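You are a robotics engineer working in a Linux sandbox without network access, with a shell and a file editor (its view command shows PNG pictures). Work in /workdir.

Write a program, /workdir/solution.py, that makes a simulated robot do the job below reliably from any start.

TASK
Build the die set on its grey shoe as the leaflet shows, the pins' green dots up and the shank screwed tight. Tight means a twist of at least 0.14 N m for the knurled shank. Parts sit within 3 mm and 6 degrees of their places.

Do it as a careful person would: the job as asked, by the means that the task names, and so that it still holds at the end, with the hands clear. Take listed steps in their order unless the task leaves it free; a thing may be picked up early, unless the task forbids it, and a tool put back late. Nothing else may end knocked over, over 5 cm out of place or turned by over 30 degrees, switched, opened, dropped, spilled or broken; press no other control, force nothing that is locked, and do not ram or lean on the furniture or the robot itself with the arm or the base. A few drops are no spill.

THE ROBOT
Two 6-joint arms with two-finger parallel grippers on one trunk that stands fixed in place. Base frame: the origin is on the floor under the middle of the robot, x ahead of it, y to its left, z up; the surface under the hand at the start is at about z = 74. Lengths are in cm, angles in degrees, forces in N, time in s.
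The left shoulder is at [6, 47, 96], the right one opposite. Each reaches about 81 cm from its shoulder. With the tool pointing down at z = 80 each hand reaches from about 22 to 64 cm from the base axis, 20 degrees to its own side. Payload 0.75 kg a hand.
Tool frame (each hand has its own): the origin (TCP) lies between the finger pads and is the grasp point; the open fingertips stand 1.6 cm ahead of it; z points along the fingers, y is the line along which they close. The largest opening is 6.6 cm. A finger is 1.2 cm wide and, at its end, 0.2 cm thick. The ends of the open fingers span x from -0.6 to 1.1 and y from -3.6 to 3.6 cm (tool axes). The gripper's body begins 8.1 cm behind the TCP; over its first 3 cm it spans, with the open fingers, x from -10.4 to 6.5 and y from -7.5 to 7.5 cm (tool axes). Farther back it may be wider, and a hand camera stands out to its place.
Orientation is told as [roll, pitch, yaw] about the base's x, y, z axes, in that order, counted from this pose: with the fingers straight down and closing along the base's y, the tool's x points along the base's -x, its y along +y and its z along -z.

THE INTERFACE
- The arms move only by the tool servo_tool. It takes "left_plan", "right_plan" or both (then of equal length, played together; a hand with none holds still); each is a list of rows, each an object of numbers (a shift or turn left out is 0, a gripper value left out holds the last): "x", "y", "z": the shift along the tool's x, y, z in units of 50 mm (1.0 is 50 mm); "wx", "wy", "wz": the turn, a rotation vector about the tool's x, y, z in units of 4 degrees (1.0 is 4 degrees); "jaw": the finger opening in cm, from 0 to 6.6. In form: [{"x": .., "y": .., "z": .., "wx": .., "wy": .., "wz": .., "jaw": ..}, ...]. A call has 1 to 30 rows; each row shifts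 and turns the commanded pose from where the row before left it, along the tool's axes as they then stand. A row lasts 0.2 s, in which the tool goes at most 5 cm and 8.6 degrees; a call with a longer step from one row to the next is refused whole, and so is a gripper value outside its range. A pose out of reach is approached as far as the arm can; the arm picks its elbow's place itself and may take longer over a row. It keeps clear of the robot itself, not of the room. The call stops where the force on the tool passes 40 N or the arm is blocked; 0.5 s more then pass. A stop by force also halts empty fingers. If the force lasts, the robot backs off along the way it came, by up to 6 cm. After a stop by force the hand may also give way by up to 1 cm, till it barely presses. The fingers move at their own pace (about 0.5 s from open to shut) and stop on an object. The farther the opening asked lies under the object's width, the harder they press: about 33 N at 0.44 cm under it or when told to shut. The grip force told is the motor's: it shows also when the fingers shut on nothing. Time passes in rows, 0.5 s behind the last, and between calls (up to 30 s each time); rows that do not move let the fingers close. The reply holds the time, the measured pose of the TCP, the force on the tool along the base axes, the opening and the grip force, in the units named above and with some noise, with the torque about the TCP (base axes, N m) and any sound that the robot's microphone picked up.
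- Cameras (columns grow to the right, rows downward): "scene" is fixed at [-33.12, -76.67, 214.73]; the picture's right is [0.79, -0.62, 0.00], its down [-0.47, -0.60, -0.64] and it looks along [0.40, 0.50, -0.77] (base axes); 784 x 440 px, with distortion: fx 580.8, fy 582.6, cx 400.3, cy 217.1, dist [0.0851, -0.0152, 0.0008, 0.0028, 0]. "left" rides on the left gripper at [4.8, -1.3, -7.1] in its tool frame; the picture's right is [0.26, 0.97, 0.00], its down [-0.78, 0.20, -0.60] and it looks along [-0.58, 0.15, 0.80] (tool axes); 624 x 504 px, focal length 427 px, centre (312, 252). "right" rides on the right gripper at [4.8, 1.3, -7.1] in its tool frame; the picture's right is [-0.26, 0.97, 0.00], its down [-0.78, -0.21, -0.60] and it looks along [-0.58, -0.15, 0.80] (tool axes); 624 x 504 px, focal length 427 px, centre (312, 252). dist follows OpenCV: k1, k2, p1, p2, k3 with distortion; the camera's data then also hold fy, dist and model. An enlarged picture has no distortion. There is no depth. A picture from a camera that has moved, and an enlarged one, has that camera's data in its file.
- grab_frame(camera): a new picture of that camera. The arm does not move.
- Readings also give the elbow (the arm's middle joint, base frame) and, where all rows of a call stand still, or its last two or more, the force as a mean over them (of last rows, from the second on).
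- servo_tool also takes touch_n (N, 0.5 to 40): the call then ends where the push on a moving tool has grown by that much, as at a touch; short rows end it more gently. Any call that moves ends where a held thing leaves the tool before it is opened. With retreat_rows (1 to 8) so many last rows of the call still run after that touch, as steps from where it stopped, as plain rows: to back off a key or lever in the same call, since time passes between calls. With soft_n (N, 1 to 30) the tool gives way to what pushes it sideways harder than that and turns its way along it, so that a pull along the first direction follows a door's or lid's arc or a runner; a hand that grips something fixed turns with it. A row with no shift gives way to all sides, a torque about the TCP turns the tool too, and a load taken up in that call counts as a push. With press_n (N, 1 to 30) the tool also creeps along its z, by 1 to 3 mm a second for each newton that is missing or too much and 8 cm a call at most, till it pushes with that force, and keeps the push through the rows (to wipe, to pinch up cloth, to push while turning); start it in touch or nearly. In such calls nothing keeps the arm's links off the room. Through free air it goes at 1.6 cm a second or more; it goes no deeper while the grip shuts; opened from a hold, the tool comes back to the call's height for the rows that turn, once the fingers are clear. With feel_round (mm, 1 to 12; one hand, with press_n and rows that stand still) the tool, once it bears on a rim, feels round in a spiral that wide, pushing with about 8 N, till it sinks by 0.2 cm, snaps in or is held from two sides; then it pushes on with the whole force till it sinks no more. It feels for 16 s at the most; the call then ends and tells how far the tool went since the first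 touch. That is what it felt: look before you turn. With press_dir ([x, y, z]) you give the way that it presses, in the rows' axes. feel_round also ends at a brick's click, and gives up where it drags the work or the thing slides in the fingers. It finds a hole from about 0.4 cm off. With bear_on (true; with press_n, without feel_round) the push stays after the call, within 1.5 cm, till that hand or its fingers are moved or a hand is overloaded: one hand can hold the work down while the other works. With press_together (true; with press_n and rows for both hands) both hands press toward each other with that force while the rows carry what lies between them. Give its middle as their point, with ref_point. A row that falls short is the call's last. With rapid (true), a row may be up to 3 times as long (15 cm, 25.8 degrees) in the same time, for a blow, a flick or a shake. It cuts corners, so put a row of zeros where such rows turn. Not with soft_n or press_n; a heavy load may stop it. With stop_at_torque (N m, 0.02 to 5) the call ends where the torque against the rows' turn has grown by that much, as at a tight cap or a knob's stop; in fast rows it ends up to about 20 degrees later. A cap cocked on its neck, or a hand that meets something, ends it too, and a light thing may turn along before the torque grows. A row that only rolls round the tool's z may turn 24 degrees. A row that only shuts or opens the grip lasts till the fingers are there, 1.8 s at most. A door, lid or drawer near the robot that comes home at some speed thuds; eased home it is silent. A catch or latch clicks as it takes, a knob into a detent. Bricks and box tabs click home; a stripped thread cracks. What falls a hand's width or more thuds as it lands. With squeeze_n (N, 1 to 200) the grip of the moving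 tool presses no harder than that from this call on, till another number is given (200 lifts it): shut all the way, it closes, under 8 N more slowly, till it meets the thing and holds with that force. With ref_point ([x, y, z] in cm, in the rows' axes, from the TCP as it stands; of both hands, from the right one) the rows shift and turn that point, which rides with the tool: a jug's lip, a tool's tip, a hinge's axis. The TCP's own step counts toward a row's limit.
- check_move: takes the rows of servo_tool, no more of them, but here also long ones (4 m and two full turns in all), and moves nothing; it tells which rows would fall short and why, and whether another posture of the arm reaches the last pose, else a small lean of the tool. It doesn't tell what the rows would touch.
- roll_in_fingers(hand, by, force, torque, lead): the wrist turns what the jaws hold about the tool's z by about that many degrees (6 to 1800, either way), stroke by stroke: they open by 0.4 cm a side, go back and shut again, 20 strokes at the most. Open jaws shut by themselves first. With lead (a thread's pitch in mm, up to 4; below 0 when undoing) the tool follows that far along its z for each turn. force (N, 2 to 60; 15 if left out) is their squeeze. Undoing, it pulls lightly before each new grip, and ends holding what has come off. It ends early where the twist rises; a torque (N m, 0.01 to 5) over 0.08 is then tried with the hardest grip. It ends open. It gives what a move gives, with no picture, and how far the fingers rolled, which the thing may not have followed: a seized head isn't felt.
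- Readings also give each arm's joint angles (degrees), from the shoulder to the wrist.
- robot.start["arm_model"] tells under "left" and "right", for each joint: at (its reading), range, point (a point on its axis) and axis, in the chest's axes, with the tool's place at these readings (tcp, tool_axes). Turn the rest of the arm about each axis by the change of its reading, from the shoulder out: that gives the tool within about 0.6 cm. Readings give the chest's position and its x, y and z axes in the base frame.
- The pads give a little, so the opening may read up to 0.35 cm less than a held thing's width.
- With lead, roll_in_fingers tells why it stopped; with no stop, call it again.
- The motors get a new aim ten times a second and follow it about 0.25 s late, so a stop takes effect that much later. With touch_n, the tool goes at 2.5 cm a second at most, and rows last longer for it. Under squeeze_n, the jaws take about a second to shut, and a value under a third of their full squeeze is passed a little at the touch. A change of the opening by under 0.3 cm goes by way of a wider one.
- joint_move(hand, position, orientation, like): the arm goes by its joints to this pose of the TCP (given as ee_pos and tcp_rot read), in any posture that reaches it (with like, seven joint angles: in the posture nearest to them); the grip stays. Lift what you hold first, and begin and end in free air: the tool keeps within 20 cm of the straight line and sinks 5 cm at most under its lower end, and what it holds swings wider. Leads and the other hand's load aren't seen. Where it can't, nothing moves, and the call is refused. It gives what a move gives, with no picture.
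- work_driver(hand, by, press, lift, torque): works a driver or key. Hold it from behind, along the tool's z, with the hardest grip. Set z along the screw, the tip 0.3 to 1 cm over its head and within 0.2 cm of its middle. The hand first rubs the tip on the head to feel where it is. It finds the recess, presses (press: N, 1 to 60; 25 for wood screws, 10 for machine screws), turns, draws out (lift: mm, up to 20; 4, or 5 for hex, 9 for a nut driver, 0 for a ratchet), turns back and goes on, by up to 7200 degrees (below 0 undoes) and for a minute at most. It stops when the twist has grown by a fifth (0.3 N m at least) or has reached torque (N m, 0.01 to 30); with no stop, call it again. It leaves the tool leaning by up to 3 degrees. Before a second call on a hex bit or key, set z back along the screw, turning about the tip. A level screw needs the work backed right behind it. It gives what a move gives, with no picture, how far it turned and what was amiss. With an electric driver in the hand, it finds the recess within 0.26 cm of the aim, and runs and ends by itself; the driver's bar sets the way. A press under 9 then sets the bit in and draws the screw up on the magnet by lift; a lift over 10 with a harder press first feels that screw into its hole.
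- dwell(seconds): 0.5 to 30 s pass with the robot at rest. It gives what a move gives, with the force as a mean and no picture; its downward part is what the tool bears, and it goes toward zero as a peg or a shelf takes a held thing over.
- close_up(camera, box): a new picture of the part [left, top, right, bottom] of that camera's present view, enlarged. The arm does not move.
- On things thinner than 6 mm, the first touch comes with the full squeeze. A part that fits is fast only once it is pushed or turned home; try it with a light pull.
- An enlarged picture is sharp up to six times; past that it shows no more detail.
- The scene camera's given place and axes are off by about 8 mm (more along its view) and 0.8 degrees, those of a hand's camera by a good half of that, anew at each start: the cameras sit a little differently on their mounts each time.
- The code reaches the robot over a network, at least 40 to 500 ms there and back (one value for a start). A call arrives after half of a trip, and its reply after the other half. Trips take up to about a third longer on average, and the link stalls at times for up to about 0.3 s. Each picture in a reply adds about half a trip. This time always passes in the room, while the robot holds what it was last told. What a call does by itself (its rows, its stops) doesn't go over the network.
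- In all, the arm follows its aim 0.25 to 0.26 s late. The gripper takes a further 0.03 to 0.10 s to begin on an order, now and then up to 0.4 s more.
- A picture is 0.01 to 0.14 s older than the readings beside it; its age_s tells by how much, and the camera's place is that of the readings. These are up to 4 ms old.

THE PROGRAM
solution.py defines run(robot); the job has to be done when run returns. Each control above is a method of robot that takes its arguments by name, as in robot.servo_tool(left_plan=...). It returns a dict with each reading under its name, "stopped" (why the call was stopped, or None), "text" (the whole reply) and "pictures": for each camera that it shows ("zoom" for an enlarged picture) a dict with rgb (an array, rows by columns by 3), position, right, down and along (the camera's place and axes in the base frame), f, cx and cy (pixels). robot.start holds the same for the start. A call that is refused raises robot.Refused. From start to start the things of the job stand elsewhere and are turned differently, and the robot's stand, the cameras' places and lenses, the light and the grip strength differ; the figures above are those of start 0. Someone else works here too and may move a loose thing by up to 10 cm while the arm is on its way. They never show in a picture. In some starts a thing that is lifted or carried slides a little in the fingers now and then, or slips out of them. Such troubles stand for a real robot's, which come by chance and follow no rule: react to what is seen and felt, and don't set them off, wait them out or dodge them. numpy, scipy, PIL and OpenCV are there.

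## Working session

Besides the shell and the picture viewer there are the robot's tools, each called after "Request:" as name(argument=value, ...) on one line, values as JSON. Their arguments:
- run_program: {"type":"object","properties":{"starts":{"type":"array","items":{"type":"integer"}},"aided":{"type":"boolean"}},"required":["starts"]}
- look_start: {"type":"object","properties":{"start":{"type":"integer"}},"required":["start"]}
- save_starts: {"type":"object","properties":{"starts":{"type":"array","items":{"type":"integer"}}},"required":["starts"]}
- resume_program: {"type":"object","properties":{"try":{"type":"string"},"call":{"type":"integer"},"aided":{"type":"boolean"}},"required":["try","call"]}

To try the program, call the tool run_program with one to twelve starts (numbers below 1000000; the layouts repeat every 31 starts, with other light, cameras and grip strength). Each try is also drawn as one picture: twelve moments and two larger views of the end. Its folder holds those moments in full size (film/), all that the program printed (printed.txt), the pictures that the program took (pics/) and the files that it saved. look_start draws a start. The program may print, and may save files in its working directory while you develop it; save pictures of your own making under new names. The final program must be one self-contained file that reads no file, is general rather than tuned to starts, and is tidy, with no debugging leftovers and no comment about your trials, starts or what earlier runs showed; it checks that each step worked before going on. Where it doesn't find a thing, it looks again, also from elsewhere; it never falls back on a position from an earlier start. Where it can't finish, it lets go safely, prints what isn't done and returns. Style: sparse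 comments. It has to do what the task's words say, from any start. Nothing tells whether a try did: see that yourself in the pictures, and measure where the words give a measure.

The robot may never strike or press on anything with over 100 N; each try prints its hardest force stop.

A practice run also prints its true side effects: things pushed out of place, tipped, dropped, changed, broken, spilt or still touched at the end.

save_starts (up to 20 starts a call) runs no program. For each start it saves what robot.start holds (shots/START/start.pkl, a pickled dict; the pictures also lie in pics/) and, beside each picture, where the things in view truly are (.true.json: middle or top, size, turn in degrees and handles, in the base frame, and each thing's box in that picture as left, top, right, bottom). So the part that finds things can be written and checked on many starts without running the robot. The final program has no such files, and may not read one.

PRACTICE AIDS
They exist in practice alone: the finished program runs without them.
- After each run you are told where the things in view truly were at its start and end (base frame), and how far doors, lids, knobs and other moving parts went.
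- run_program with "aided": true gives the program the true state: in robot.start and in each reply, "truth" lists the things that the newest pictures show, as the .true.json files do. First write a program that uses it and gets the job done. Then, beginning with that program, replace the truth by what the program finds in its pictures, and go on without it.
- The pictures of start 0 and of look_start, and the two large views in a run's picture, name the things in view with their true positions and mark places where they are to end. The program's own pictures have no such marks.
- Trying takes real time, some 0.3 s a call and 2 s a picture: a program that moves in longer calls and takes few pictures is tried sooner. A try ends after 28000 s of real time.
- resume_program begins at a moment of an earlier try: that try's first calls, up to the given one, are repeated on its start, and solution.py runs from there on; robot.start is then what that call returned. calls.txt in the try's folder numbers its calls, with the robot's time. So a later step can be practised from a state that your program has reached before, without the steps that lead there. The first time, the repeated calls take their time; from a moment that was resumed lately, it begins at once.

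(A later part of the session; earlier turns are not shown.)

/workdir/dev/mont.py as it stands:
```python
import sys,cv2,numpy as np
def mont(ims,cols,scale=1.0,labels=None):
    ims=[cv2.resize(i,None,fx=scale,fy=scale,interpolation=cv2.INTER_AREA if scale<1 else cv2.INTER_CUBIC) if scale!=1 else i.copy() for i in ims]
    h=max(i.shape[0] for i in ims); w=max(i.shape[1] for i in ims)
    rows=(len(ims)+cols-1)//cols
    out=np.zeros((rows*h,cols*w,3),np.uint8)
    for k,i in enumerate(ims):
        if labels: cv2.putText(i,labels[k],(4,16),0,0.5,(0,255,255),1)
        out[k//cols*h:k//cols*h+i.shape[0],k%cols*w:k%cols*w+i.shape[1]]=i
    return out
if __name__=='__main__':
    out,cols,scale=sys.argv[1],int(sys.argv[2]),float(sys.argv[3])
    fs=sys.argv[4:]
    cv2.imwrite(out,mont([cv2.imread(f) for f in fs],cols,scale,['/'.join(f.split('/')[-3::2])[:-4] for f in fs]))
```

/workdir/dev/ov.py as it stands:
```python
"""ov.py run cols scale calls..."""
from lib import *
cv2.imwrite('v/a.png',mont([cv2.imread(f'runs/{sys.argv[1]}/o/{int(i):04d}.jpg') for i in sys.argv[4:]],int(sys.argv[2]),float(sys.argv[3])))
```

```bash
cd /workdir; cat dev/s; cat dev/x_drop.py; cat dev/harness.py; cat dev/x_resume.py; cat dev/build.py; cat dev/lib.py
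```

```text
#!/bin/bash
# s NNN [all]: notable lines of a batch
for r in /workdir/runs/$1_*; do echo "## $(basename $r) $(tail -1 $r/dbg.txt | cut -c1-90)"; /workdir/dev/d $r | grep -E "TROUBLE|strained|STOPPED|SLID|home [1-9]|CRASH|DROP${2:+|$2}" | grep -v "torque grew" | sed -E 's/([0-9]\.[0-9]{2})[0-9]+/\1/g' | cut -c1-130 | head -${3:-14}; done
_call=Arm.call; _D={'rng':None,'n':collections.Counter()}
P_DROP=dict(button=.3,post=.4,pin=.3,spring=.15,bush=.2,plate=.25,punch=.35,shank=.5)
def _c(arm,name,**k):
    rng=_D['rng']=_D['rng'] or np.random.default_rng(int(abs(arm.robot.start['left_ee_pos'][0])*1000+abs(arm.robot.start['pictures']['left']['position'][1])*977))
    rows=k.get(arm.side+'_plan',[])
    if arm.held and len(rows)>=9 and sum(abs(r.get('x',0))+abs(r.get('y',0)) for r in rows)>2 and not _D['n'][arm.held.kind] and rng.random()<P_DROP[arm.held.kind]:
        _D['n'][arm.held.kind]+=1; j=int(rng.integers(1,len(rows)-2)); rows=[dict(r) for r in rows[:j+2]]+[{'x':0.}]*2+[{'jaw':0.}]*4
        rows[j]['jaw']=min(6.6,arm.jaw+.6); dbg('DROP',arm.held.kind,j)
        r=_call(arm,name,**{arm.side+'_plan':rows[:30]}); r['stopped']='drop'; return r
    return _call(arm,name,**k)
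Arm.call=_c
import pickle, time, os, traceback
np.set_printoptions(precision=2, suppress=True, linewidth=200)
KIND={'passed pin':'pin','die spring':'spring','guide bush':'bush','die button':'button','stop post':'post','top plate':'plate','round punch':'punch','knurled shank':'shank','punch holder':'holder','die shoe':'shoe'}
LOG=[]; _dbg=open('dbg.txt','w')
def dbg(*a): print(f'[{len(LOG)}]',*a,file=_dbg,flush=True)
def _pack(r):
    r=dict(r)
    if r.get('pictures'): r['pictures']={k:{**p,'rgb':cv2.imencode('.png',p['rgb'])[1]} for k,p in r['pictures'].items()}
    return r
class Rec:
    def __init__(s,robot): s._r=robot; s.start=robot.start; s.Refused=robot.Refused; s.truth=robot.start.get('truth')
    def __getattr__(s,name):
        def f(**k):
            r=getattr(s._r,name)(**k); LOG.append((name,k,_pack(r)))
            if r.get('pictures'): s.truth=r.get('truth')
            if r.get('stopped'): dbg('STOPPED',r['stopped'])
            return r
        return f
def draw(view,bodies,k=1.5):
    im=cv2.resize(np.clip(view.rgb,0,255).astype(np.uint8)[...,::-1],None,fx=k,fy=k,interpolation=cv2.INTER_CUBIC)
    im=(255*(im/255.)**.75).astype(np.uint8)
    for b in bodies:
        if view.depth(b.middle)<2: continue
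        X,_=view.outline(b,bodies)
        for u in view.project(apply(b.T,X)): cv2.circle(im,tuple(int(x) for x in np.rint(((u+.5)*k-.5)*8)),7,(0,0,255),-1,cv2.LINE_AA,3)
    cv2.putText(im,str(len(LOG)),(5,28),0,1,(0,255,255),2)
    return im
_update=Map.update
def _u(s,view,*a,**k):
    t=time.time(); f=_update(s,view,*a,**k); os.makedirs('o',exist_ok=True)
    cv2.imwrite(f'o/{len(LOG):04d}.jpg',draw(view,s.bodies),[1,85])
    dbg('PIC',view.arm.side,f'{time.time()-t:.1f}s',' '.join(f"{b.kind}:{b.score:.2f}/{b.fit:.2f}" for b in f),'| absent',[(b.kind,round(b.score,2)) for b in view.absent])
    VIEWS[len(LOG)]=(view.arm.side,view.T,view.mount,view.jaw,view.tint,[(b.kind,b.T) for b in s.bodies],s.leaflet.T)
    return f
Map.update=_u; VIEWS={}
try: main=run
except NameError: pass
def run(robot):
    try: main(Rec(robot))
    except Exception: dbg('CRASH',traceback.format_exc()); print('CRASH',traceback.format_exc()[-300:])
    finally: pickle.dump(dict(start=_pack(robot.start),log=LOG,views=VIEWS),open('log.pkl','wb'))
def tru(job,body):
    c=[t for t in job.robot.truth or [] if KIND.get(t['name'])==body.kind]
    if not c: return 'not in truth'
    t=min(c,key=lambda t:norm(np.array(t['centre'])-body.middle)); return t['centre'],t['foot_top_z'],t['tilt'],t['yaw']
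class _P(pickle.Pickler):
    def persistent_id(s,o):
        if isinstance(o,Rec): return ('robot',0)
        if isinstance(o,View): return ('none',0)
        if isinstance(o,Shape): return ('shape',[k for k in SHAPES if SHAPES[k] is o][0])
        if isinstance(o,type) and globals().get(o.__name__) is o: return ('class',o.__name__)
def _ck(f):
    def g(job,*a,**k):
        os.makedirs('ck',exist_ok=True)
        with open(f'ck/{len(LOG)}.pkl','wb') as h: _P(h).dump(job.__dict__)
        return f(job,*a,**k)
    return g
Job.empty_hands=_ck(Job.empty_hands); Job.tighten=_ck(Job.tighten)
def _init(job,robot):
    class U(pickle.Unpickler):
        def persistent_load(s,p): return {'robot':lambda:robot,'none':lambda:None,'shape':lambda:SHAPES[p[1]],'class':lambda:globals()[p[1]]}[p[0]]()
    run,call=open('/workdir/dev/resume.txt').read().split()
    job.__dict__.update(U(open(f'/workdir/runs/{run}/ck/{call}.pkl','rb')).load()); LOG.extend([('skip',{},{})]*int(call))
Job.__init__=_init; Job.survey=lambda job:None
"""build.py [experiment]: src -> solution.py; with a name, adds the dev harness and dev/<name>.py"""
import glob,sys
src='\n\n\n'.join(open(f).read().strip('\n') for f in sorted(glob.glob('/workdir/src/*.py')))+'\n'
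if len(sys.argv)>1:
    src+='\n\n'+open('/workdir/dev/harness.py').read()
    for n in sys.argv[1:]:
        if n!='dev': src+='\n\n'+open(f'/workdir/dev/{n}.py').read()
open('/workdir/solution.py','w').write(src); compile(src,'s','exec'); print(len(src.splitlines()),'lines')
import glob,pickle,sys,os,json,time
sys.path.insert(0,'/workdir/dev')
for _f in sorted(glob.glob('/workdir/src/*.py')): exec(compile(open(_f).read(),_f,'exec'))
from mont import mont
np.set_printoptions(precision=3,suppress=True,linewidth=170)
KIND={'passed pin':'pin','die spring':'spring','guide bush':'bush','die button':'button','stop post':'post','top plate':'plate','round punch':'punch','knurled shank':'shank','punch holder':'holder','die shoe':'shoe'}
def true_things(s):
    out=[]
    for ss in (s%31,s%31+31):
      for c in ('scene','left','right'):
        try: T=json.load(open(f'/workdir/shots/{ss}/pics/000_{c}.true.json'))['things']
        except: continue
        for t in T:
            if not any(o['name']==t['name'] and norm(np.array(o['centre'])-t['centre'])<1 for o in out): out.append(t)
    return out
def true_bodies(s):
    return [Body(KIND[t['name']],pose([*t['centre'][:2],t['foot_top_z'][0]],rot_z(t['yaw']*DEG))) for t in true_things(s) if t['name'] in KIND]
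def nominal_mount(h):
    s=1 if h=='left' else -1
    u,_,v=np.linalg.svd(np.array([[.2559*s,.9667,0],[-.7758,.2054*s,-.5966],[-.5767,.1527*s,.8026]]).T)
    return pose([4.81,-1.26*s,-7.09],u@v)
def draw(view,bodies,k=2,others=None,img=None):
    im=cv2.resize(np.clip(view.rgb if img is None else img,0,255).astype(np.uint8)[...,::-1],None,fx=k,fy=k,interpolation=cv2.INTER_CUBIC)
    im=(255*(im/255.)**.75).astype(np.uint8)
    for b in bodies:
        X,_=view.outline(b,bodies if others is None else others)
        for u in view.project(apply(b.T,X)): cv2.circle(im,tuple(int(x) for x in np.rint(((u+.5)*k-.5)*8)),5,(0,0,255),-1,cv2.LINE_AA,3)
    return im
def unpack(r):
    if r.get('pictures'): r={**r,'pictures':{k:{**p,'rgb':cv2.imdecode(p['rgb'],1)} for k,p in r['pictures'].items()}}
    return r
def load(run):
    D=pickle.load(open(f'/workdir/runs/{run}/log.pkl','rb')); return unpack(D['start']),D['log']
class Fake:
    def __init__(s,start): s.start=start
def dbg(*a): print(*a)

def checkpoint(run,call):
    class U(pickle.Unpickler):
        def persistent_load(s,p): return {'robot':lambda:None,'none':lambda:None,'shape':lambda:SHAPES[p[1]],'class':lambda:globals()[p[1]]}[p[0]]()
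    job=Job.__new__(Job); job.__dict__.update(U(open(f'/workdir/runs/{run}/ck/{call}.pkl','rb')).load()); return job
```

```bash
cd /workdir; for s in 140 141; do echo "#### $s"; grep -nE "DROP|=====|examine|TROUBLE|SLID|twist|screwed" runs/027_start$s/dbg.txt | cut -c1-190 | tail -45; done
```

```text
#### 140
292:[505]  examine shank [46.04 -6.1  75.71] 108.18552103626459 0.5825800162095289 ([46.7, -6.3, 75.8], [73.9, 77.7], 90, -58.0)
294:[507]  examine shank [47.05 -7.93 75.66] 107.93436237268696 0.6192338008147019 ([46.7, -6.3, 75.8], [73.9, 77.7], 90, -58.0)
296:[509]  examine shank [47.01 -6.77 75.76] 109.07652337015901 0.6645494240980881 ([46.7, -6.3, 75.8], [73.9, 77.7], 90, -58.0)
298:[511]  examine shank [45.59 -6.55 75.7 ] 108.43837386074338 0.4301594541623042 ([46.7, -6.3, 75.8], [73.9, 77.7], 90, -58.0)
300:[513]  examine shank [46.19 -6.46 76.41] 2.619104215233861 0.41943187897021955 ([46.7, -6.3, 75.8], [73.9, 77.7], 90, -58.0)
302:[515]  examine shank [47.33 -6.49 75.69] 110.19585303530117 0.511035116819235 ([46.7, -6.3, 75.8], [73.9, 77.7], 90, -58.0)
303:[515] ===== shank right 112  0.0 [47.33 -6.49] 110 -> [43.03 -8.87 76.56] 110 120
305:[517] TROUBLE the shank is not where it was
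308:[521]  examine shank [45.92 -6.23 75.72] 108.13214935428552 0.6757592696409959 ([46.7, -6.3, 75.8], [73.9, 77.7], 90, -58.0)
310:[523]  examine shank [46.95 -8.12 75.75] 108.74343845776505 0.5287246062205387 ([46.7, -6.3, 75.8], [73.9, 77.7], 90, -58.0)
312:[525]  examine shank [47.13 -6.7  75.67] 108.1198819680788 0.7451753891431369 ([46.7, -6.3, 75.8], [73.9, 77.7], 90, -58.0)
314:[527]  examine shank [47.44 -8.26 75.57] 107.35653689073642 0.5814125904670129 ([46.7, -6.3, 75.8], [73.9, 77.7], 90, -58.0)
315:[527] ===== shank left 140  0.0 [47.44 -8.26] 110 -> [55.   30.27 76.56] 110 131
317:[530] TROUBLE the shank is not where it was
320:[535]  examine shank [45.88 -6.19 75.73] 108.46432385675799 0.6378332468179556 ([46.7, -6.3, 75.8], [73.9, 77.7], 90, -58.0)
322:[537]  examine shank [46.92 -8.11 75.77] 108.07096248673017 0.5655195392095126 ([46.7, -6.3, 75.8], [73.9, 77.7], 90, -58.0)
324:[539]  examine shank [46.96 -6.82 75.8 ] 108.61670046573184 0.6924376350182753 ([46.7, -6.3, 75.8], [73.9, 77.7], 90, -58.0)
326:[541]  examine shank [47.44 -8.31 75.63] 108.9749233760925 0.5768276407168461 ([46.7, -6.3, 75.8], [73.9, 77.7], 90, -58.0)
327:[541] ===== shank left 140  0.0 [47.44 -8.31] 110 -> [55.   30.27 76.56] 110 131
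329:[544] TROUBLE the shank is not where it was
332:[549]  examine shank [45.88 -6.21 75.7 ] 108.61769971288629 0.6187042823204627 ([46.7, -6.3, 75.8], [73.9, 77.7], 90, -58.0)
334:[551]  examine shank [47.12 -7.96 75.57] 108.20214505080918 0.6124759866641117 ([46.7, -6.3, 75.8], [73.9, 77.7], 90, -58.0)
336:[553]  examine shank [46.88 -6.86 75.88] 109.61504300125331 0.6630326234377347 ([46.7, -6.3, 75.8], [73.9, 77.7], 90, -58.0)
338:[555]  examine shank [47.45 -8.34 75.75] 106.49574849796186 0.5984996144588177 ([46.7, -6.3, 75.8], [73.9, 77.7], 90, -58.0)
339:[555] ===== shank left 140  0.0 [47.45 -8.34] 110 -> [55.   30.27 76.56] 110 131
341:[558] TROUBLE the shank is not where it was
344:[563]  examine shank [45.86 -6.23 75.77] 108.13688693261479 0.6271217648799603 ([46.7, -6.3, 75.8], [73.9, 77.7], 90, -58.0)
346:[565]  examine shank [46.97 -8.11 75.74] 108.19315828061431 0.590630632180434 ([46.7, -6.3, 75.8], [73.9, 77.7], 90, -58.0)
348:[567]  examine shank [46.02 -7.59 76.58] 1.4968029373494571 0.7684862384429344 ([46.7, -6.3, 75.8], [73.9, 77.7], 90, -58.0)
350:[569]  examine shank [45.74 -6.39 75.72] 106.93901420260676 0.5480572810539832 ([46.7, -6.3, 75.8], [73.9, 77.7], 90, -58.0)
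351:[569] ===== shank left -60  0.0 [45.74 -6.39] 110 -> [27.72 11.59 74.61] 20 51
353:[572] TROUBLE the shank is not where it was
356:[576]  examine shank [46.61 -7.42 75.72] 110.36771208469897 0.642101581280048 ([46.7, -6.3, 75.8], [73.9, 77.7], 90, -58.0)
358:[578]  examine shank [46.43 -6.43 75.63] 109.53221250089786 0.5742407991335942 ([46.7, -6.3, 75.8], [73.9, 77.7], 90, -58.0)
360:[580]  examine shank [46.58 -7.53 75.64] 110.20682843907818 0.597367172057812 ([46.7, -6.3, 75.8], [73.9, 77.7], 90, -58.0)
361:[580] ===== shank left 136  0.0 [46.58 -7.53] 110 -> [55.   30.27 76.56] 110 129
363:[582] TROUBLE the shank is not where it was
366:[586]  examine shank [46.79 -7.55 75.51] 110.11573796663843 0.5762429650013263 ([46.7, -6.3, 75.8], [73.9, 77.7], 90, -58.0)
368:[588]  examine shank [46.77 -6.97 75.78] 105.32427463397651 0.6249842047691345 ([46.7, -6.3, 75.8], [73.9, 77.7], 90, -58.0)
370:[590]  examine shank [46.39 -7.28 75.71] 110.54521006281415 0.6214837844555194 ([46.7, -6.3, 75.8], [73.9, 77.7], 90, -58.0)
371:[590] ===== shank left 136  0.0 [46.39 -7.28] 110 -> [55.   30.27 76.56] 110 129
374:[609] TROUBLE the fingers did not close on the shank
377:[613]  examine shank [46.86 -7.6  75.88] 109.63876322446013 0.9798841293041523 ([46.4, -7.4, 75.7], [72.9, 78.6], 110, -60.0)
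379:[615]  examine shank [46.8  -7.42 76.06] 112.60103494189103 1.0985930149371808 ([46.4, -7.4, 75.7], [72.9, 78.6], 110, -60.0)
380:[615] ===== shank right 112  0.0 [46.8  -7.42] 110 -> [43.03 -8.87 76.56] 110 121
#### 141
333:[552]  examine shank [34.24  5.96 78.19] 107.17525479576994 0.7358444654024564 ([20.1, -6.2, 75.7], [73.2, 78.3], 110, -156.0)
335:[554]  examine shank [32.49  8.97 83.11] 1.3429318677808235 0.24981102118125328 ([20.1, -6.2, 75.7], [73.2, 78.3], 110, -156.0)
337:[556]  examine shank [31.56  6.91 78.34] 111.3315679194194 0.3951846177761371 ([20.1, -6.2, 75.7], [73.2, 78.3], 110, -156.0)
339:[558]  examine shank [34.02  7.11 78.21] 111.10403068874108 0.6649286930377667 ([20.1, -6.2, 75.7], [73.2, 78.3], 110, -156.0)
341:[560]  examine shank [33.85  8.95 78.31] 115.9486554025411 0.11728013937289898 ([20.1, -6.2, 75.7], [73.2, 78.3], 110, -156.0)
343:[562]  examine shank [34.    6.41 78.21] 112.3769343794132 0.6271733687474177 ([20.1, -6.2, 75.7], [73.2, 78.3], 110, -156.0)
344:[562] ===== shank left -60  0.0 [34.    6.41] 112 -> [51.41 16.72 74.61] 20 59
346:[564] TROUBLE the shank is not where it was
349:[568]  examine shank [33.95  9.47 79.25] 109.03613297006163 0.2537278143259195 ([20.1, -6.2, 75.7], [73.2, 78.3], 110, -156.0)
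351:[570]  examine shank [36.11 11.75 83.  ] 1.1292298690359996 0.27146151432624227 ([20.1, -6.2, 75.7], [73.2, 78.3], 110, -156.0)
353:[572]  examine shank [33.84  7.05 78.17] 115.69730435705526 0.499193576666025 ([20.1, -6.2, 75.7], [73.2, 78.3], 110, -156.0)
355:[574]  examine shank [31.94  7.2  78.15] 104.86884193412386 0.5496893250025235 ([20.1, -6.2, 75.7], [73.2, 78.3], 110, -156.0)
357:[576]  examine shank [31.02  7.03 78.35] 113.43032503959004 0.4110074501771193 ([20.1, -6.2, 75.7], [73.2, 78.3], 110, -156.0)
359:[578]  examine shank [33.85  7.27 78.21] 116.11672704543523 0.5868287499134357 ([20.1, -6.2, 75.7], [73.2, 78.3], 110, -156.0)
361:[580]  examine shank [34.28 10.64 83.01] 1.5216578449704485 0.11626029243836036 ([20.1, -6.2, 75.7], [73.2, 78.3], 110, -156.0)
363:[582]  examine shank [31.16  7.21 78.34] 113.40624843441803 0.5462279686560998 ([20.1, -6.2, 75.7], [73.2, 78.3], 110, -156.0)
365:[584]  examine shank [30.3  10.05 80.47] 111.42014046917016 0.4336687922477722 ([20.1, -6.2, 75.7], [73.2, 78.3], 110, -156.0)
367:[586]  examine shank [33.88 12.35 78.2 ] 117.92162625109223 0.6470882204862741 ([20.1, -6.2, 75.7], [73.2, 78.3], 110, -156.0)
369:[588]  examine shank [31.95 10.66 78.2 ] 105.61085201645105 0.5784881114959717 ([20.1, -6.2, 75.7], [73.2, 78.3], 110, -156.0)
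371:[590]  examine shank [31.01 11.95 78.32] 113.15664869862626 0.3691828824006594 ([20.1, -6.2, 75.7], [73.2, 78.3], 110, -156.0)
373:[592]  examine shank [33.91 12.22 78.2 ] 116.54669962702552 0.5454614070745615 ([20.1, -6.2, 75.7], [73.2, 78.3], 110, -156.0)
374:[592] ===== shank left -76  0.0 [33.91 12.22] 117 -> [35.27 28.   76.56] 110 142
376:[594] TROUBLE the shank is not where it was
379:[598]  examine shank [33.88 12.53 78.18] 117.86647880635924 0.6414714455604553 ([20.1, -6.2, 75.7], [73.2, 78.3], 110, -156.0)
381:[600]  examine shank [31.94 10.91 78.19] 105.59460492420986 0.6043843351877652 ([20.1, -6.2, 75.7], [73.2, 78.3], 110, -156.0)
383:[602]  examine shank [34.02 10.19 78.16] 111.9170761302038 0.5393115144509535 ([20.1, -6.2, 75.7], [73.2, 78.3], 110, -156.0)
385:[604]  examine shank [34.09 10.38 78.17] 111.121862325763 0.7009087617580707 ([20.1, -6.2, 75.7], [73.2, 78.3], 110, -156.0)
386:[604] ===== shank left -60  0.0 [34.09 10.38] 111 -> [35.83 28.   74.61] 20 48
388:[606] TROUBLE the shank is not where it was
391:[610]  examine shank [34.45  7.48 78.17] 112.79668475447056 0.30651973990293646 ([20.1, -6.2, 75.7], [73.2, 78.3], 110, -156.0)
393:[612]  examine shank [33.43 10.19 78.86] 0.29043230672155845 0.3728037384840158 ([20.1, -6.2, 75.7], [73.2, 78.3], 110, -156.0)
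395:[614]  examine shank [33.8  13.27 78.16] 120.88223668332209 0.5926487079033484 ([20.1, -6.2, 75.7], [73.2, 78.3], 110, -156.0)
397:[616]  examine shank [31.9  12.67 78.19] 106.44863987355285 0.5779946767366849 ([20.1, -6.2, 75.7], [73.2, 78.3], 110, -156.0)
399:[618]  examine shank [33.21 14.07 78.97] 64.22927637590281 0.5230021018248338 ([20.1, -6.2, 75.7], [73.2, 78.3], 110, -156.0)
401:[620]  examine shank [34.1  14.84 78.19] 111.73871656019979 0.6658543073214017 ([20.1, -6.2, 75.7], [73.2, 78.3], 110, -156.0)
403:[622]  examine shank [33.14 17.86 78.89] 0.5321434041328469 0.2831072417589334 ([20.1, -6.2, 75.7], [73.2, 78.3], 110, -156.0)
405:[624]  examine shank [34.07 13.35 78.18] 113.63848524772821 0.6403864117769095 ([20.1, -6.2, 75.7], [73.2, 78.3], 110, -156.0)
406:[624] ===== shank left -64  0.0 [34.07 13.35] 114 -> [35.83 28.   74.61] 20 54
408:[626] TROUBLE the shank is not where it was
411:[630]  examine shank [33.89 12.36 78.16] 117.85463781332369 0.6777819074117221 ([20.1, -6.2, 75.7], [73.2, 78.3], 110, -156.0)
413:[632]  examine shank [31.88 10.89 78.14] 103.87673149105632 0.6401158296144925 ([20.1, -6.2, 75.7], [73.2, 78.3], 110, -156.0)
415:[634]  examine shank [31.05 11.85 78.2 ] 112.19772611615736 0.3757868707180023 ([20.1, -6.2, 75.7], [73.2, 78.3], 110, -156.0)
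417:[636]  examine shank [33.89 12.36 78.19] 117.02523225174116 0.5896172844446622 ([20.1, -6.2, 75.7], [73.2, 78.3], 110, -156.0)
418:[636] ===== shank left -76  0.0 [33.89 12.36] 117 -> [35.27 28.   76.56] 110 142
420:[638] TROUBLE the shank is not where it was
```

```bash
cd /workdir; grep -nE "DROP|=====|TROUBLE|SLID" runs/027_start140/dbg.txt | cut -c1-150 | head -40; python3 dev/ov.py 027_start140 3 0.6 503 505 509 525 613 615
```

```text
31:[36] ===== button left 0  0.0 [30.31  0.25] 0 -> [42.29 15.25 75.61] 0 1
47:[65] ===== post left 16  0.0 [ 30.82 -11.74] 0 -> [37.48 15.23 75.41] 0 22
62:[103] ===== pin left 4  0.0 [59.42 19.91] 0 -> [42.28  9.66 74.5 ] 0 9
66:[116] DROP pin 8
67:[117] TROUBLE the pin has slipped out of the hand
73:[123] ===== pin left -52 m 0.0 [43.74 12.25] 90 -> [35. 40. 74.] 0 84
86:[145] ===== pin left 0  0.0 [29.28 22.34] 0 -> [42.28  9.63 74.51] 0 1
106:[187] ===== pin left 0  0.0 [35.01 39.87] 0 -> [42.28 20.8  74.52] 0 1
123:[223] ===== spring left 0  0.0 [29.67 11.79] 0 -> [42.31  9.67 76.51] 0 1
144:[257] ===== spring left 0  0.0 [44.81 34.02] 0 -> [42.29 20.8  76.51] 0 1
163:[288] ===== bush left 0  0.0 [55.4  34.17] 0 -> [42.32  9.64 78.7 ] 0 1
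180:[318] ===== bush left 4  0.0 [23.07 21.51] 0 -> [42.3  20.8  78.71] 0 21
197:[354] ===== plate left 0  0.0 [51.92 17.55] 0 -> [42.31 15.25 79.26] 0 11
203:[364] DROP plate 1
204:[365] TROUBLE the plate has slipped out of the hand
210:[371] ===== plate left 0  0.0 [51.48 17.87] 0 -> [42.28 15.21 79.26] 0 11
227:[406] ===== punch left 16  0.0 [47.11 -1.06] 0 -> [42.26 15.18 77.86] 0 21
248:[448] ===== shank right 0  0.0 [ 41.71 -12.41] 0 -> [39.  0. 74.] 0 2
252:[458] DROP shank 2
253:[459] TROUBLE the shank has slipped out of the hand
263:[469] ===== shank left 140  0.0 [47.44 -8.33] 110 -> [55.   30.27 76.56] 110 132
265:[472] TROUBLE the shank is not where it was
275:[483] ===== shank left 140  0.0 [47.46 -8.32] 110 -> [55.   30.27 76.56] 110 131
277:[486] TROUBLE the shank is not where it was
287:[497] ===== shank left 140  0.0 [47.42 -8.25] 110 -> [55.   30.27 76.56] 110 131
289:[500] TROUBLE the shank is not where it was
303:[515] ===== shank right 112  0.0 [47.33 -6.49] 110 -> [43.03 -8.87 76.56] 110 120
305:[517] TROUBLE the shank is not where it was
315:[527] ===== shank left 140  0.0 [47.44 -8.26] 110 -> [55.   30.27 76.56] 110 131
317:[530] TROUBLE the shank is not where it was
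327:[541] ===== shank left 140  0.0 [47.44 -8.31] 110 -> [55.   30.27 76.56] 110 131
329:[544] TROUBLE the shank is not where it was
339:[555] ===== shank left 140  0.0 [47.45 -8.34] 110 -> [55.   30.27 76.56] 110 131
341:[558] TROUBLE the shank is not where it was
351:[569] ===== shank left -60  0.0 [45.74 -6.39] 110 -> [27.72 11.59 74.61] 20 51
353:[572] TROUBLE the shank is not where it was
361:[580] ===== shank left 136  0.0 [46.58 -7.53] 110 -> [55.   30.27 76.56] 110 129
363:[582] TROUBLE the shank is not where it was
371:[590] ===== shank left 136  0.0 [46.39 -7.28] 110 -> [55.   30.27 76.56] 110 129
374:[609] TROUBLE the fingers did not close on the shank
```

View /workdir/v/a.png

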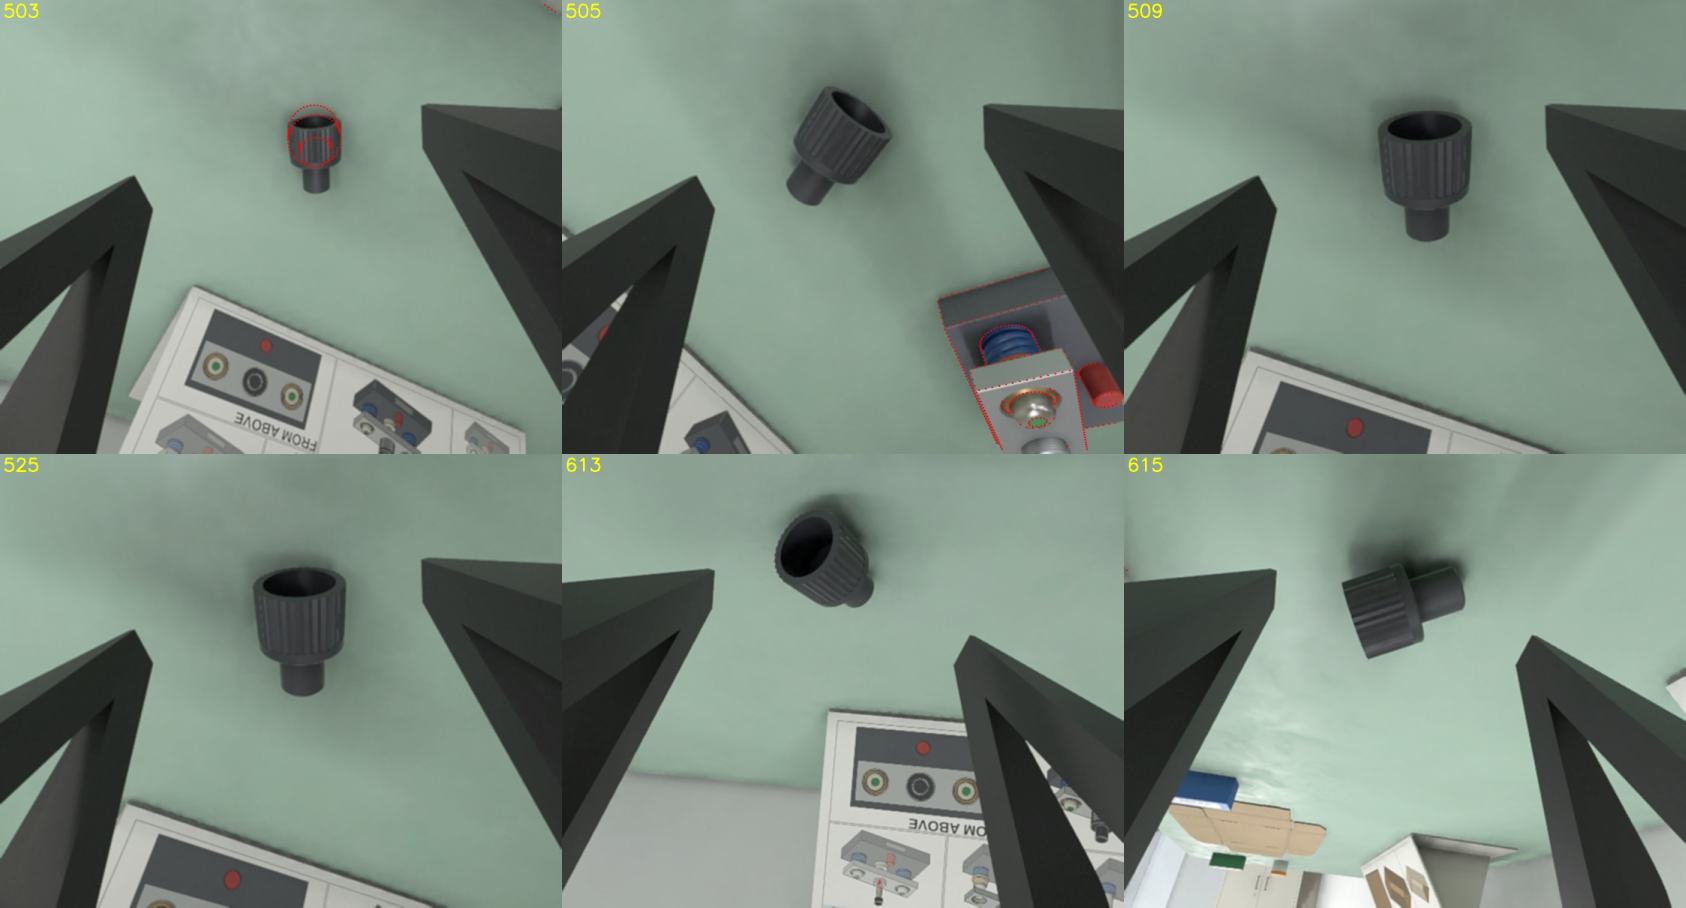

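```bash
cd /workdir; grep -nE "DROP|=====|TROUBLE|SLID" runs/027_start141/dbg.txt | cut -c1-150 | head -34 | tail -14; sed -n '/DROP shank/,$p' runs/027_start141/dbg.txt | head -40 | cut -c1-200; python3 dev/ov.py 027_start141 3 0.6 552 558 562 586 592 604
```

```text
268:[486] TROUBLE the shank is not where it was
296:[514] ===== shank left -64  0.0 [31.24 12.15] 114 -> [31.83 28.   74.61] 20 47
298:[516] TROUBLE the shank is not where it was
306:[524] ===== shank left -68 m 0.0 [33.96 16.05] 117 -> [33.72 27.59 74.61] 20 73
308:[526] TROUBLE the shank is not where it was
318:[536] ===== shank left -64  0.0 [34.14 15.03] 110 -> [35.83 28.   74.61] 20 50
320:[538] TROUBLE the shank is not where it was
328:[546] ===== shank left -72  0.0 [33.93 11.93] 116 -> [35.27 28.   76.56] 110 151
330:[548] TROUBLE the shank is not where it was
344:[562] ===== shank left -60  0.0 [34.    6.41] 112 -> [51.41 16.72 74.61] 20 59
346:[564] TROUBLE the shank is not where it was
374:[592] ===== shank left -76  0.0 [33.91 12.22] 117 -> [35.27 28.   76.56] 110 142
376:[594] TROUBLE the shank is not where it was
386:[604] ===== shank left -60  0.0 [34.09 10.38] 111 -> [35.83 28.   74.61] 20 48
[455] DROP shank 3
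[456] TROUBLE the shank has slipped out of the hand
[458] PIC left 0.5s shoe:0.76/0.95 plate:0.84/0.92 punch:0.94/0.94 post:0.93/0.78 holder:0.88/0.91 | absent []
[460] PIC left 0.5s shoe:0.76/0.85 plate:0.79/0.96 bush:0.84/0.91 punch:0.92/0.90 pin:0.82/0.96 post:0.92/0.71 | absent []
[460]  examine shank [31.28  7.05 78.34] 114.09739601424701 0.562389286664816 ([20.2, -5.3, 76.5], [73.1, 79.9], 145, -132.0)
[462] PIC left 0.3s shoe:0.86/0.90 holder:0.83/0.97 plate:0.78/0.98 punch:0.92/0.76 post:0.92/0.81 | absent []
[462]  examine shank [30.99 10.58 80.59] 106.2452941929519 0.548637004999014 ([20.2, -5.3, 76.5], [73.1, 79.9], 145, -133.0)
[464] PIC left 0.5s shoe:0.82/0.86 plate:0.76/0.91 bush:0.80/0.92 bush:0.91/0.81 punch:0.95/0.80 pin:0.85/0.87 post:0.93/0.79 | absent []
[464]  examine shank [31.21 10.35 78.31] 114.80498397941138 0.4672143321770888 ([20.2, -5.3, 76.5], [73.1, 79.9], 145, -133.0)
[466] PIC left 0.4s shoe:0.85/0.97 plate:0.72/0.92 bush:0.76/0.96 punch:0.91/0.92 pin:0.78/0.96 post:0.94/0.80 | absent []
[466]  examine shank [30.92 12.63 78.36] 115.84509233704252 0.43223750560266677 ([20.2, -5.3, 76.5], [73.1, 79.9], 145, -133.0)
[468] PIC left 0.3s shoe:0.85/1.00 holder:0.71/0.90 plate:0.90/0.93 bush:0.95/0.90 punch:0.90/0.36 pin:0.86/0.89 post:0.92/0.85 | absent []
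[468]  examine shank [32.95 13.02 78.9 ] 1.1699927893959847 0.26430422296890843 ([20.2, -5.3, 76.5], [73.1, 79.9], 144, -133.0)
[470] PIC left 1.1s shoe:0.87/1.00 plate:0.73/0.85 spring:0.74/0.60 spring:0.84/0.85 bush:0.79/0.93 bush:0.93/0.85 punch:0.92/0.45 pin:0.78/0.92 pin:0.84/0.96 post:0.92/0.86 button:0.52/0.83 | absent 
[470]  examine shank [33.85 12.65 78.22] 115.32303663342354 0.497092237839332 ([20.2, -5.3, 76.5], [73.1, 79.9], 144, -133.0)
[472] PIC left 0.5s shoe:0.72/0.90 plate:0.72/0.81 bush:0.83/1.00 bush:0.87/0.92 punch:0.92/0.39 pin:0.80/0.96 pin:0.81/1.00 post:0.89/0.86 | absent []
[472]  examine shank [31.52 11.87 78.33] 108.88067450116421 0.6002225096409137 ([20.2, -5.3, 76.5], [73.1, 79.9], 144, -133.0)
[474] PIC left 0.5s shoe:0.77/0.83 plate:0.77/0.92 bush:0.87/0.97 punch:0.93/0.58 pin:0.75/0.97 post:0.86/0.81 | absent []
[474]  examine shank [34.01 12.45 78.19] 113.59684009725605 0.6434328739459698 ([20.2, -5.3, 76.5], [73.1, 79.9], 144, -133.0)
[476] PIC left 1.0s shoe:0.69/0.91 plate:0.73/0.68 holder:0.80/0.93 bush:0.86/1.00 bush:0.84/0.89 punch:0.93/0.48 pin:0.85/0.89 pin:0.86/1.00 post:0.89/0.85 | absent []
[476]  examine shank [32.02 12.22 78.18] 107.31019860204611 0.4673798496906574 ([20.2, -5.3, 76.5], [73.1, 79.9], 143, -133.0)
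[478] PIC left 0.8s shoe:0.80/0.84 plate:0.73/0.83 bush:0.74/0.96 punch:0.93/0.73 pin:0.76/0.84 post:0.91/0.85 | absent []
[478]  examine shank [33.21 12.49 78.95] 64.60471530854154 0.5544819740148691 ([20.2, -5.3, 76.5], [73.1, 79.9], 143, -133.0)
[480] PIC left 0.7s shoe:0.73/0.86 plate:0.77/0.91 bush:0.85/0.86 punch:0.92/0.88 pin:0.81/0.93 post:0.92/0.84 | absent []
[480]  examine shank [33.13 11.46 80.49] 111.6879592111042 0.5005708107581506 ([20.2, -5.3, 76.5], [73.1, 79.9], 143, -133.0)
[482] PIC left 0.7s shoe:0.90/1.00 holder:0.76/0.93 plate:0.85/0.83 bush:0.97/0.91 punch:0.88/0.55 pin:0.90/0.89 post:0.92/0.82 | absent []
[482]  examine shank [32.94 11.75 76.43] 1.7902633736439415 0.08176789324507754 ([20.2, -5.3, 76.5], [73.1, 79.9], 143, -133.0)
[484] PIC left 0.6s shoe:0.74/0.91 plate:0.75/0.81 bush:0.80/0.86 bush:0.94/0.96 punch:0.92/0.60 pin:0.72/1.00 post:0.88/0.89 | absent []
[484]  examine shank [34.11 12.73 78.15] 112.82713129365362 0.6717020731705885 ([20.2, -5.4, 76.5], [73.1, 79.9], 142, -133.0)
[484] ===== shank left -60  0.0 [34.11 12.73] 113 -> [35.83 28.   74.61] 20 55
[486] PIC left 0.5s plate:0.64/0.87 shoe:0.78/1.00 spring:0.82/1.00 bush:0.72/0.89 bush:0.75/0.94 punch:0.63/0.58 pin:0.68/0.73 pin:0.74/0.84 button:0.61/0.80 | absent [('shank', 0.25)]
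[486] TROUBLE the shank is not where it was
[488] PIC left 0.6s shoe:0.75/0.63 plate:0.83/0.85 bush:0.81/0.80 bush:0.95/0.77 punch:0.91/0.47 pin:0.81/0.77 pin:0.84/0.83 post:0.89/0.89 | absent []
[490] PIC left 0.4s shoe:0.86/0.96 plate:0.74/0.87 spring:0.77/0.95 bush:0.87/0.93 punch:0.90/0.47 pin:0.76/1.00 post:0.93/0.89 button:0.48/0.77 | absent []
[490]  examine shank [30.73 13.39 78.37] 114.80704790477392 0.4500165123205918 ([20.3, -5.5, 76.4], [73.1, 79.8], 140, -137.0)
[492] PIC left 1.1s shoe:0.72/0.78 plate:0.78/0.71 holder:0.75/0.92 bush:0.73/0.92 bush:0.88/0.93 punch:0.91/0.52 pin:0.82/0.83 pin:0.84/0.95 post:0.95/0.89 | absent []
[492]  examine shank [31.48 13.87 78.34] 111.9622319758378 0.46930716587946963 ([20.3, -5.6, 76.4], [73.1, 79.7], 139, -140.0)
[494] PIC left 0.6s shoe:0.82/0.93 plate:0.72/0.89 bush:0.78/0.92 bush:0.94/0.95 punch:0.91/0.50 pin:0.82/0.80 pin:0.93/0.96 post:0.93/0.87 button:0.60/0.67 | absent []
[494]  examine shank [31.   12.75 78.34] 115.44274926449675 0.4663107716120206 ([20.1, -6.2, 75.7], [73.2, 78.3], 110, -156.0)
[496] PIC left 0.9s shoe:0.84/0.97 plate:0.72/0.91 bush:0.78/0.93 punch:0.94/0.94 pin:0.80/1.00 post:0.91/0.87 button:0.49/0.71 | absent []
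```

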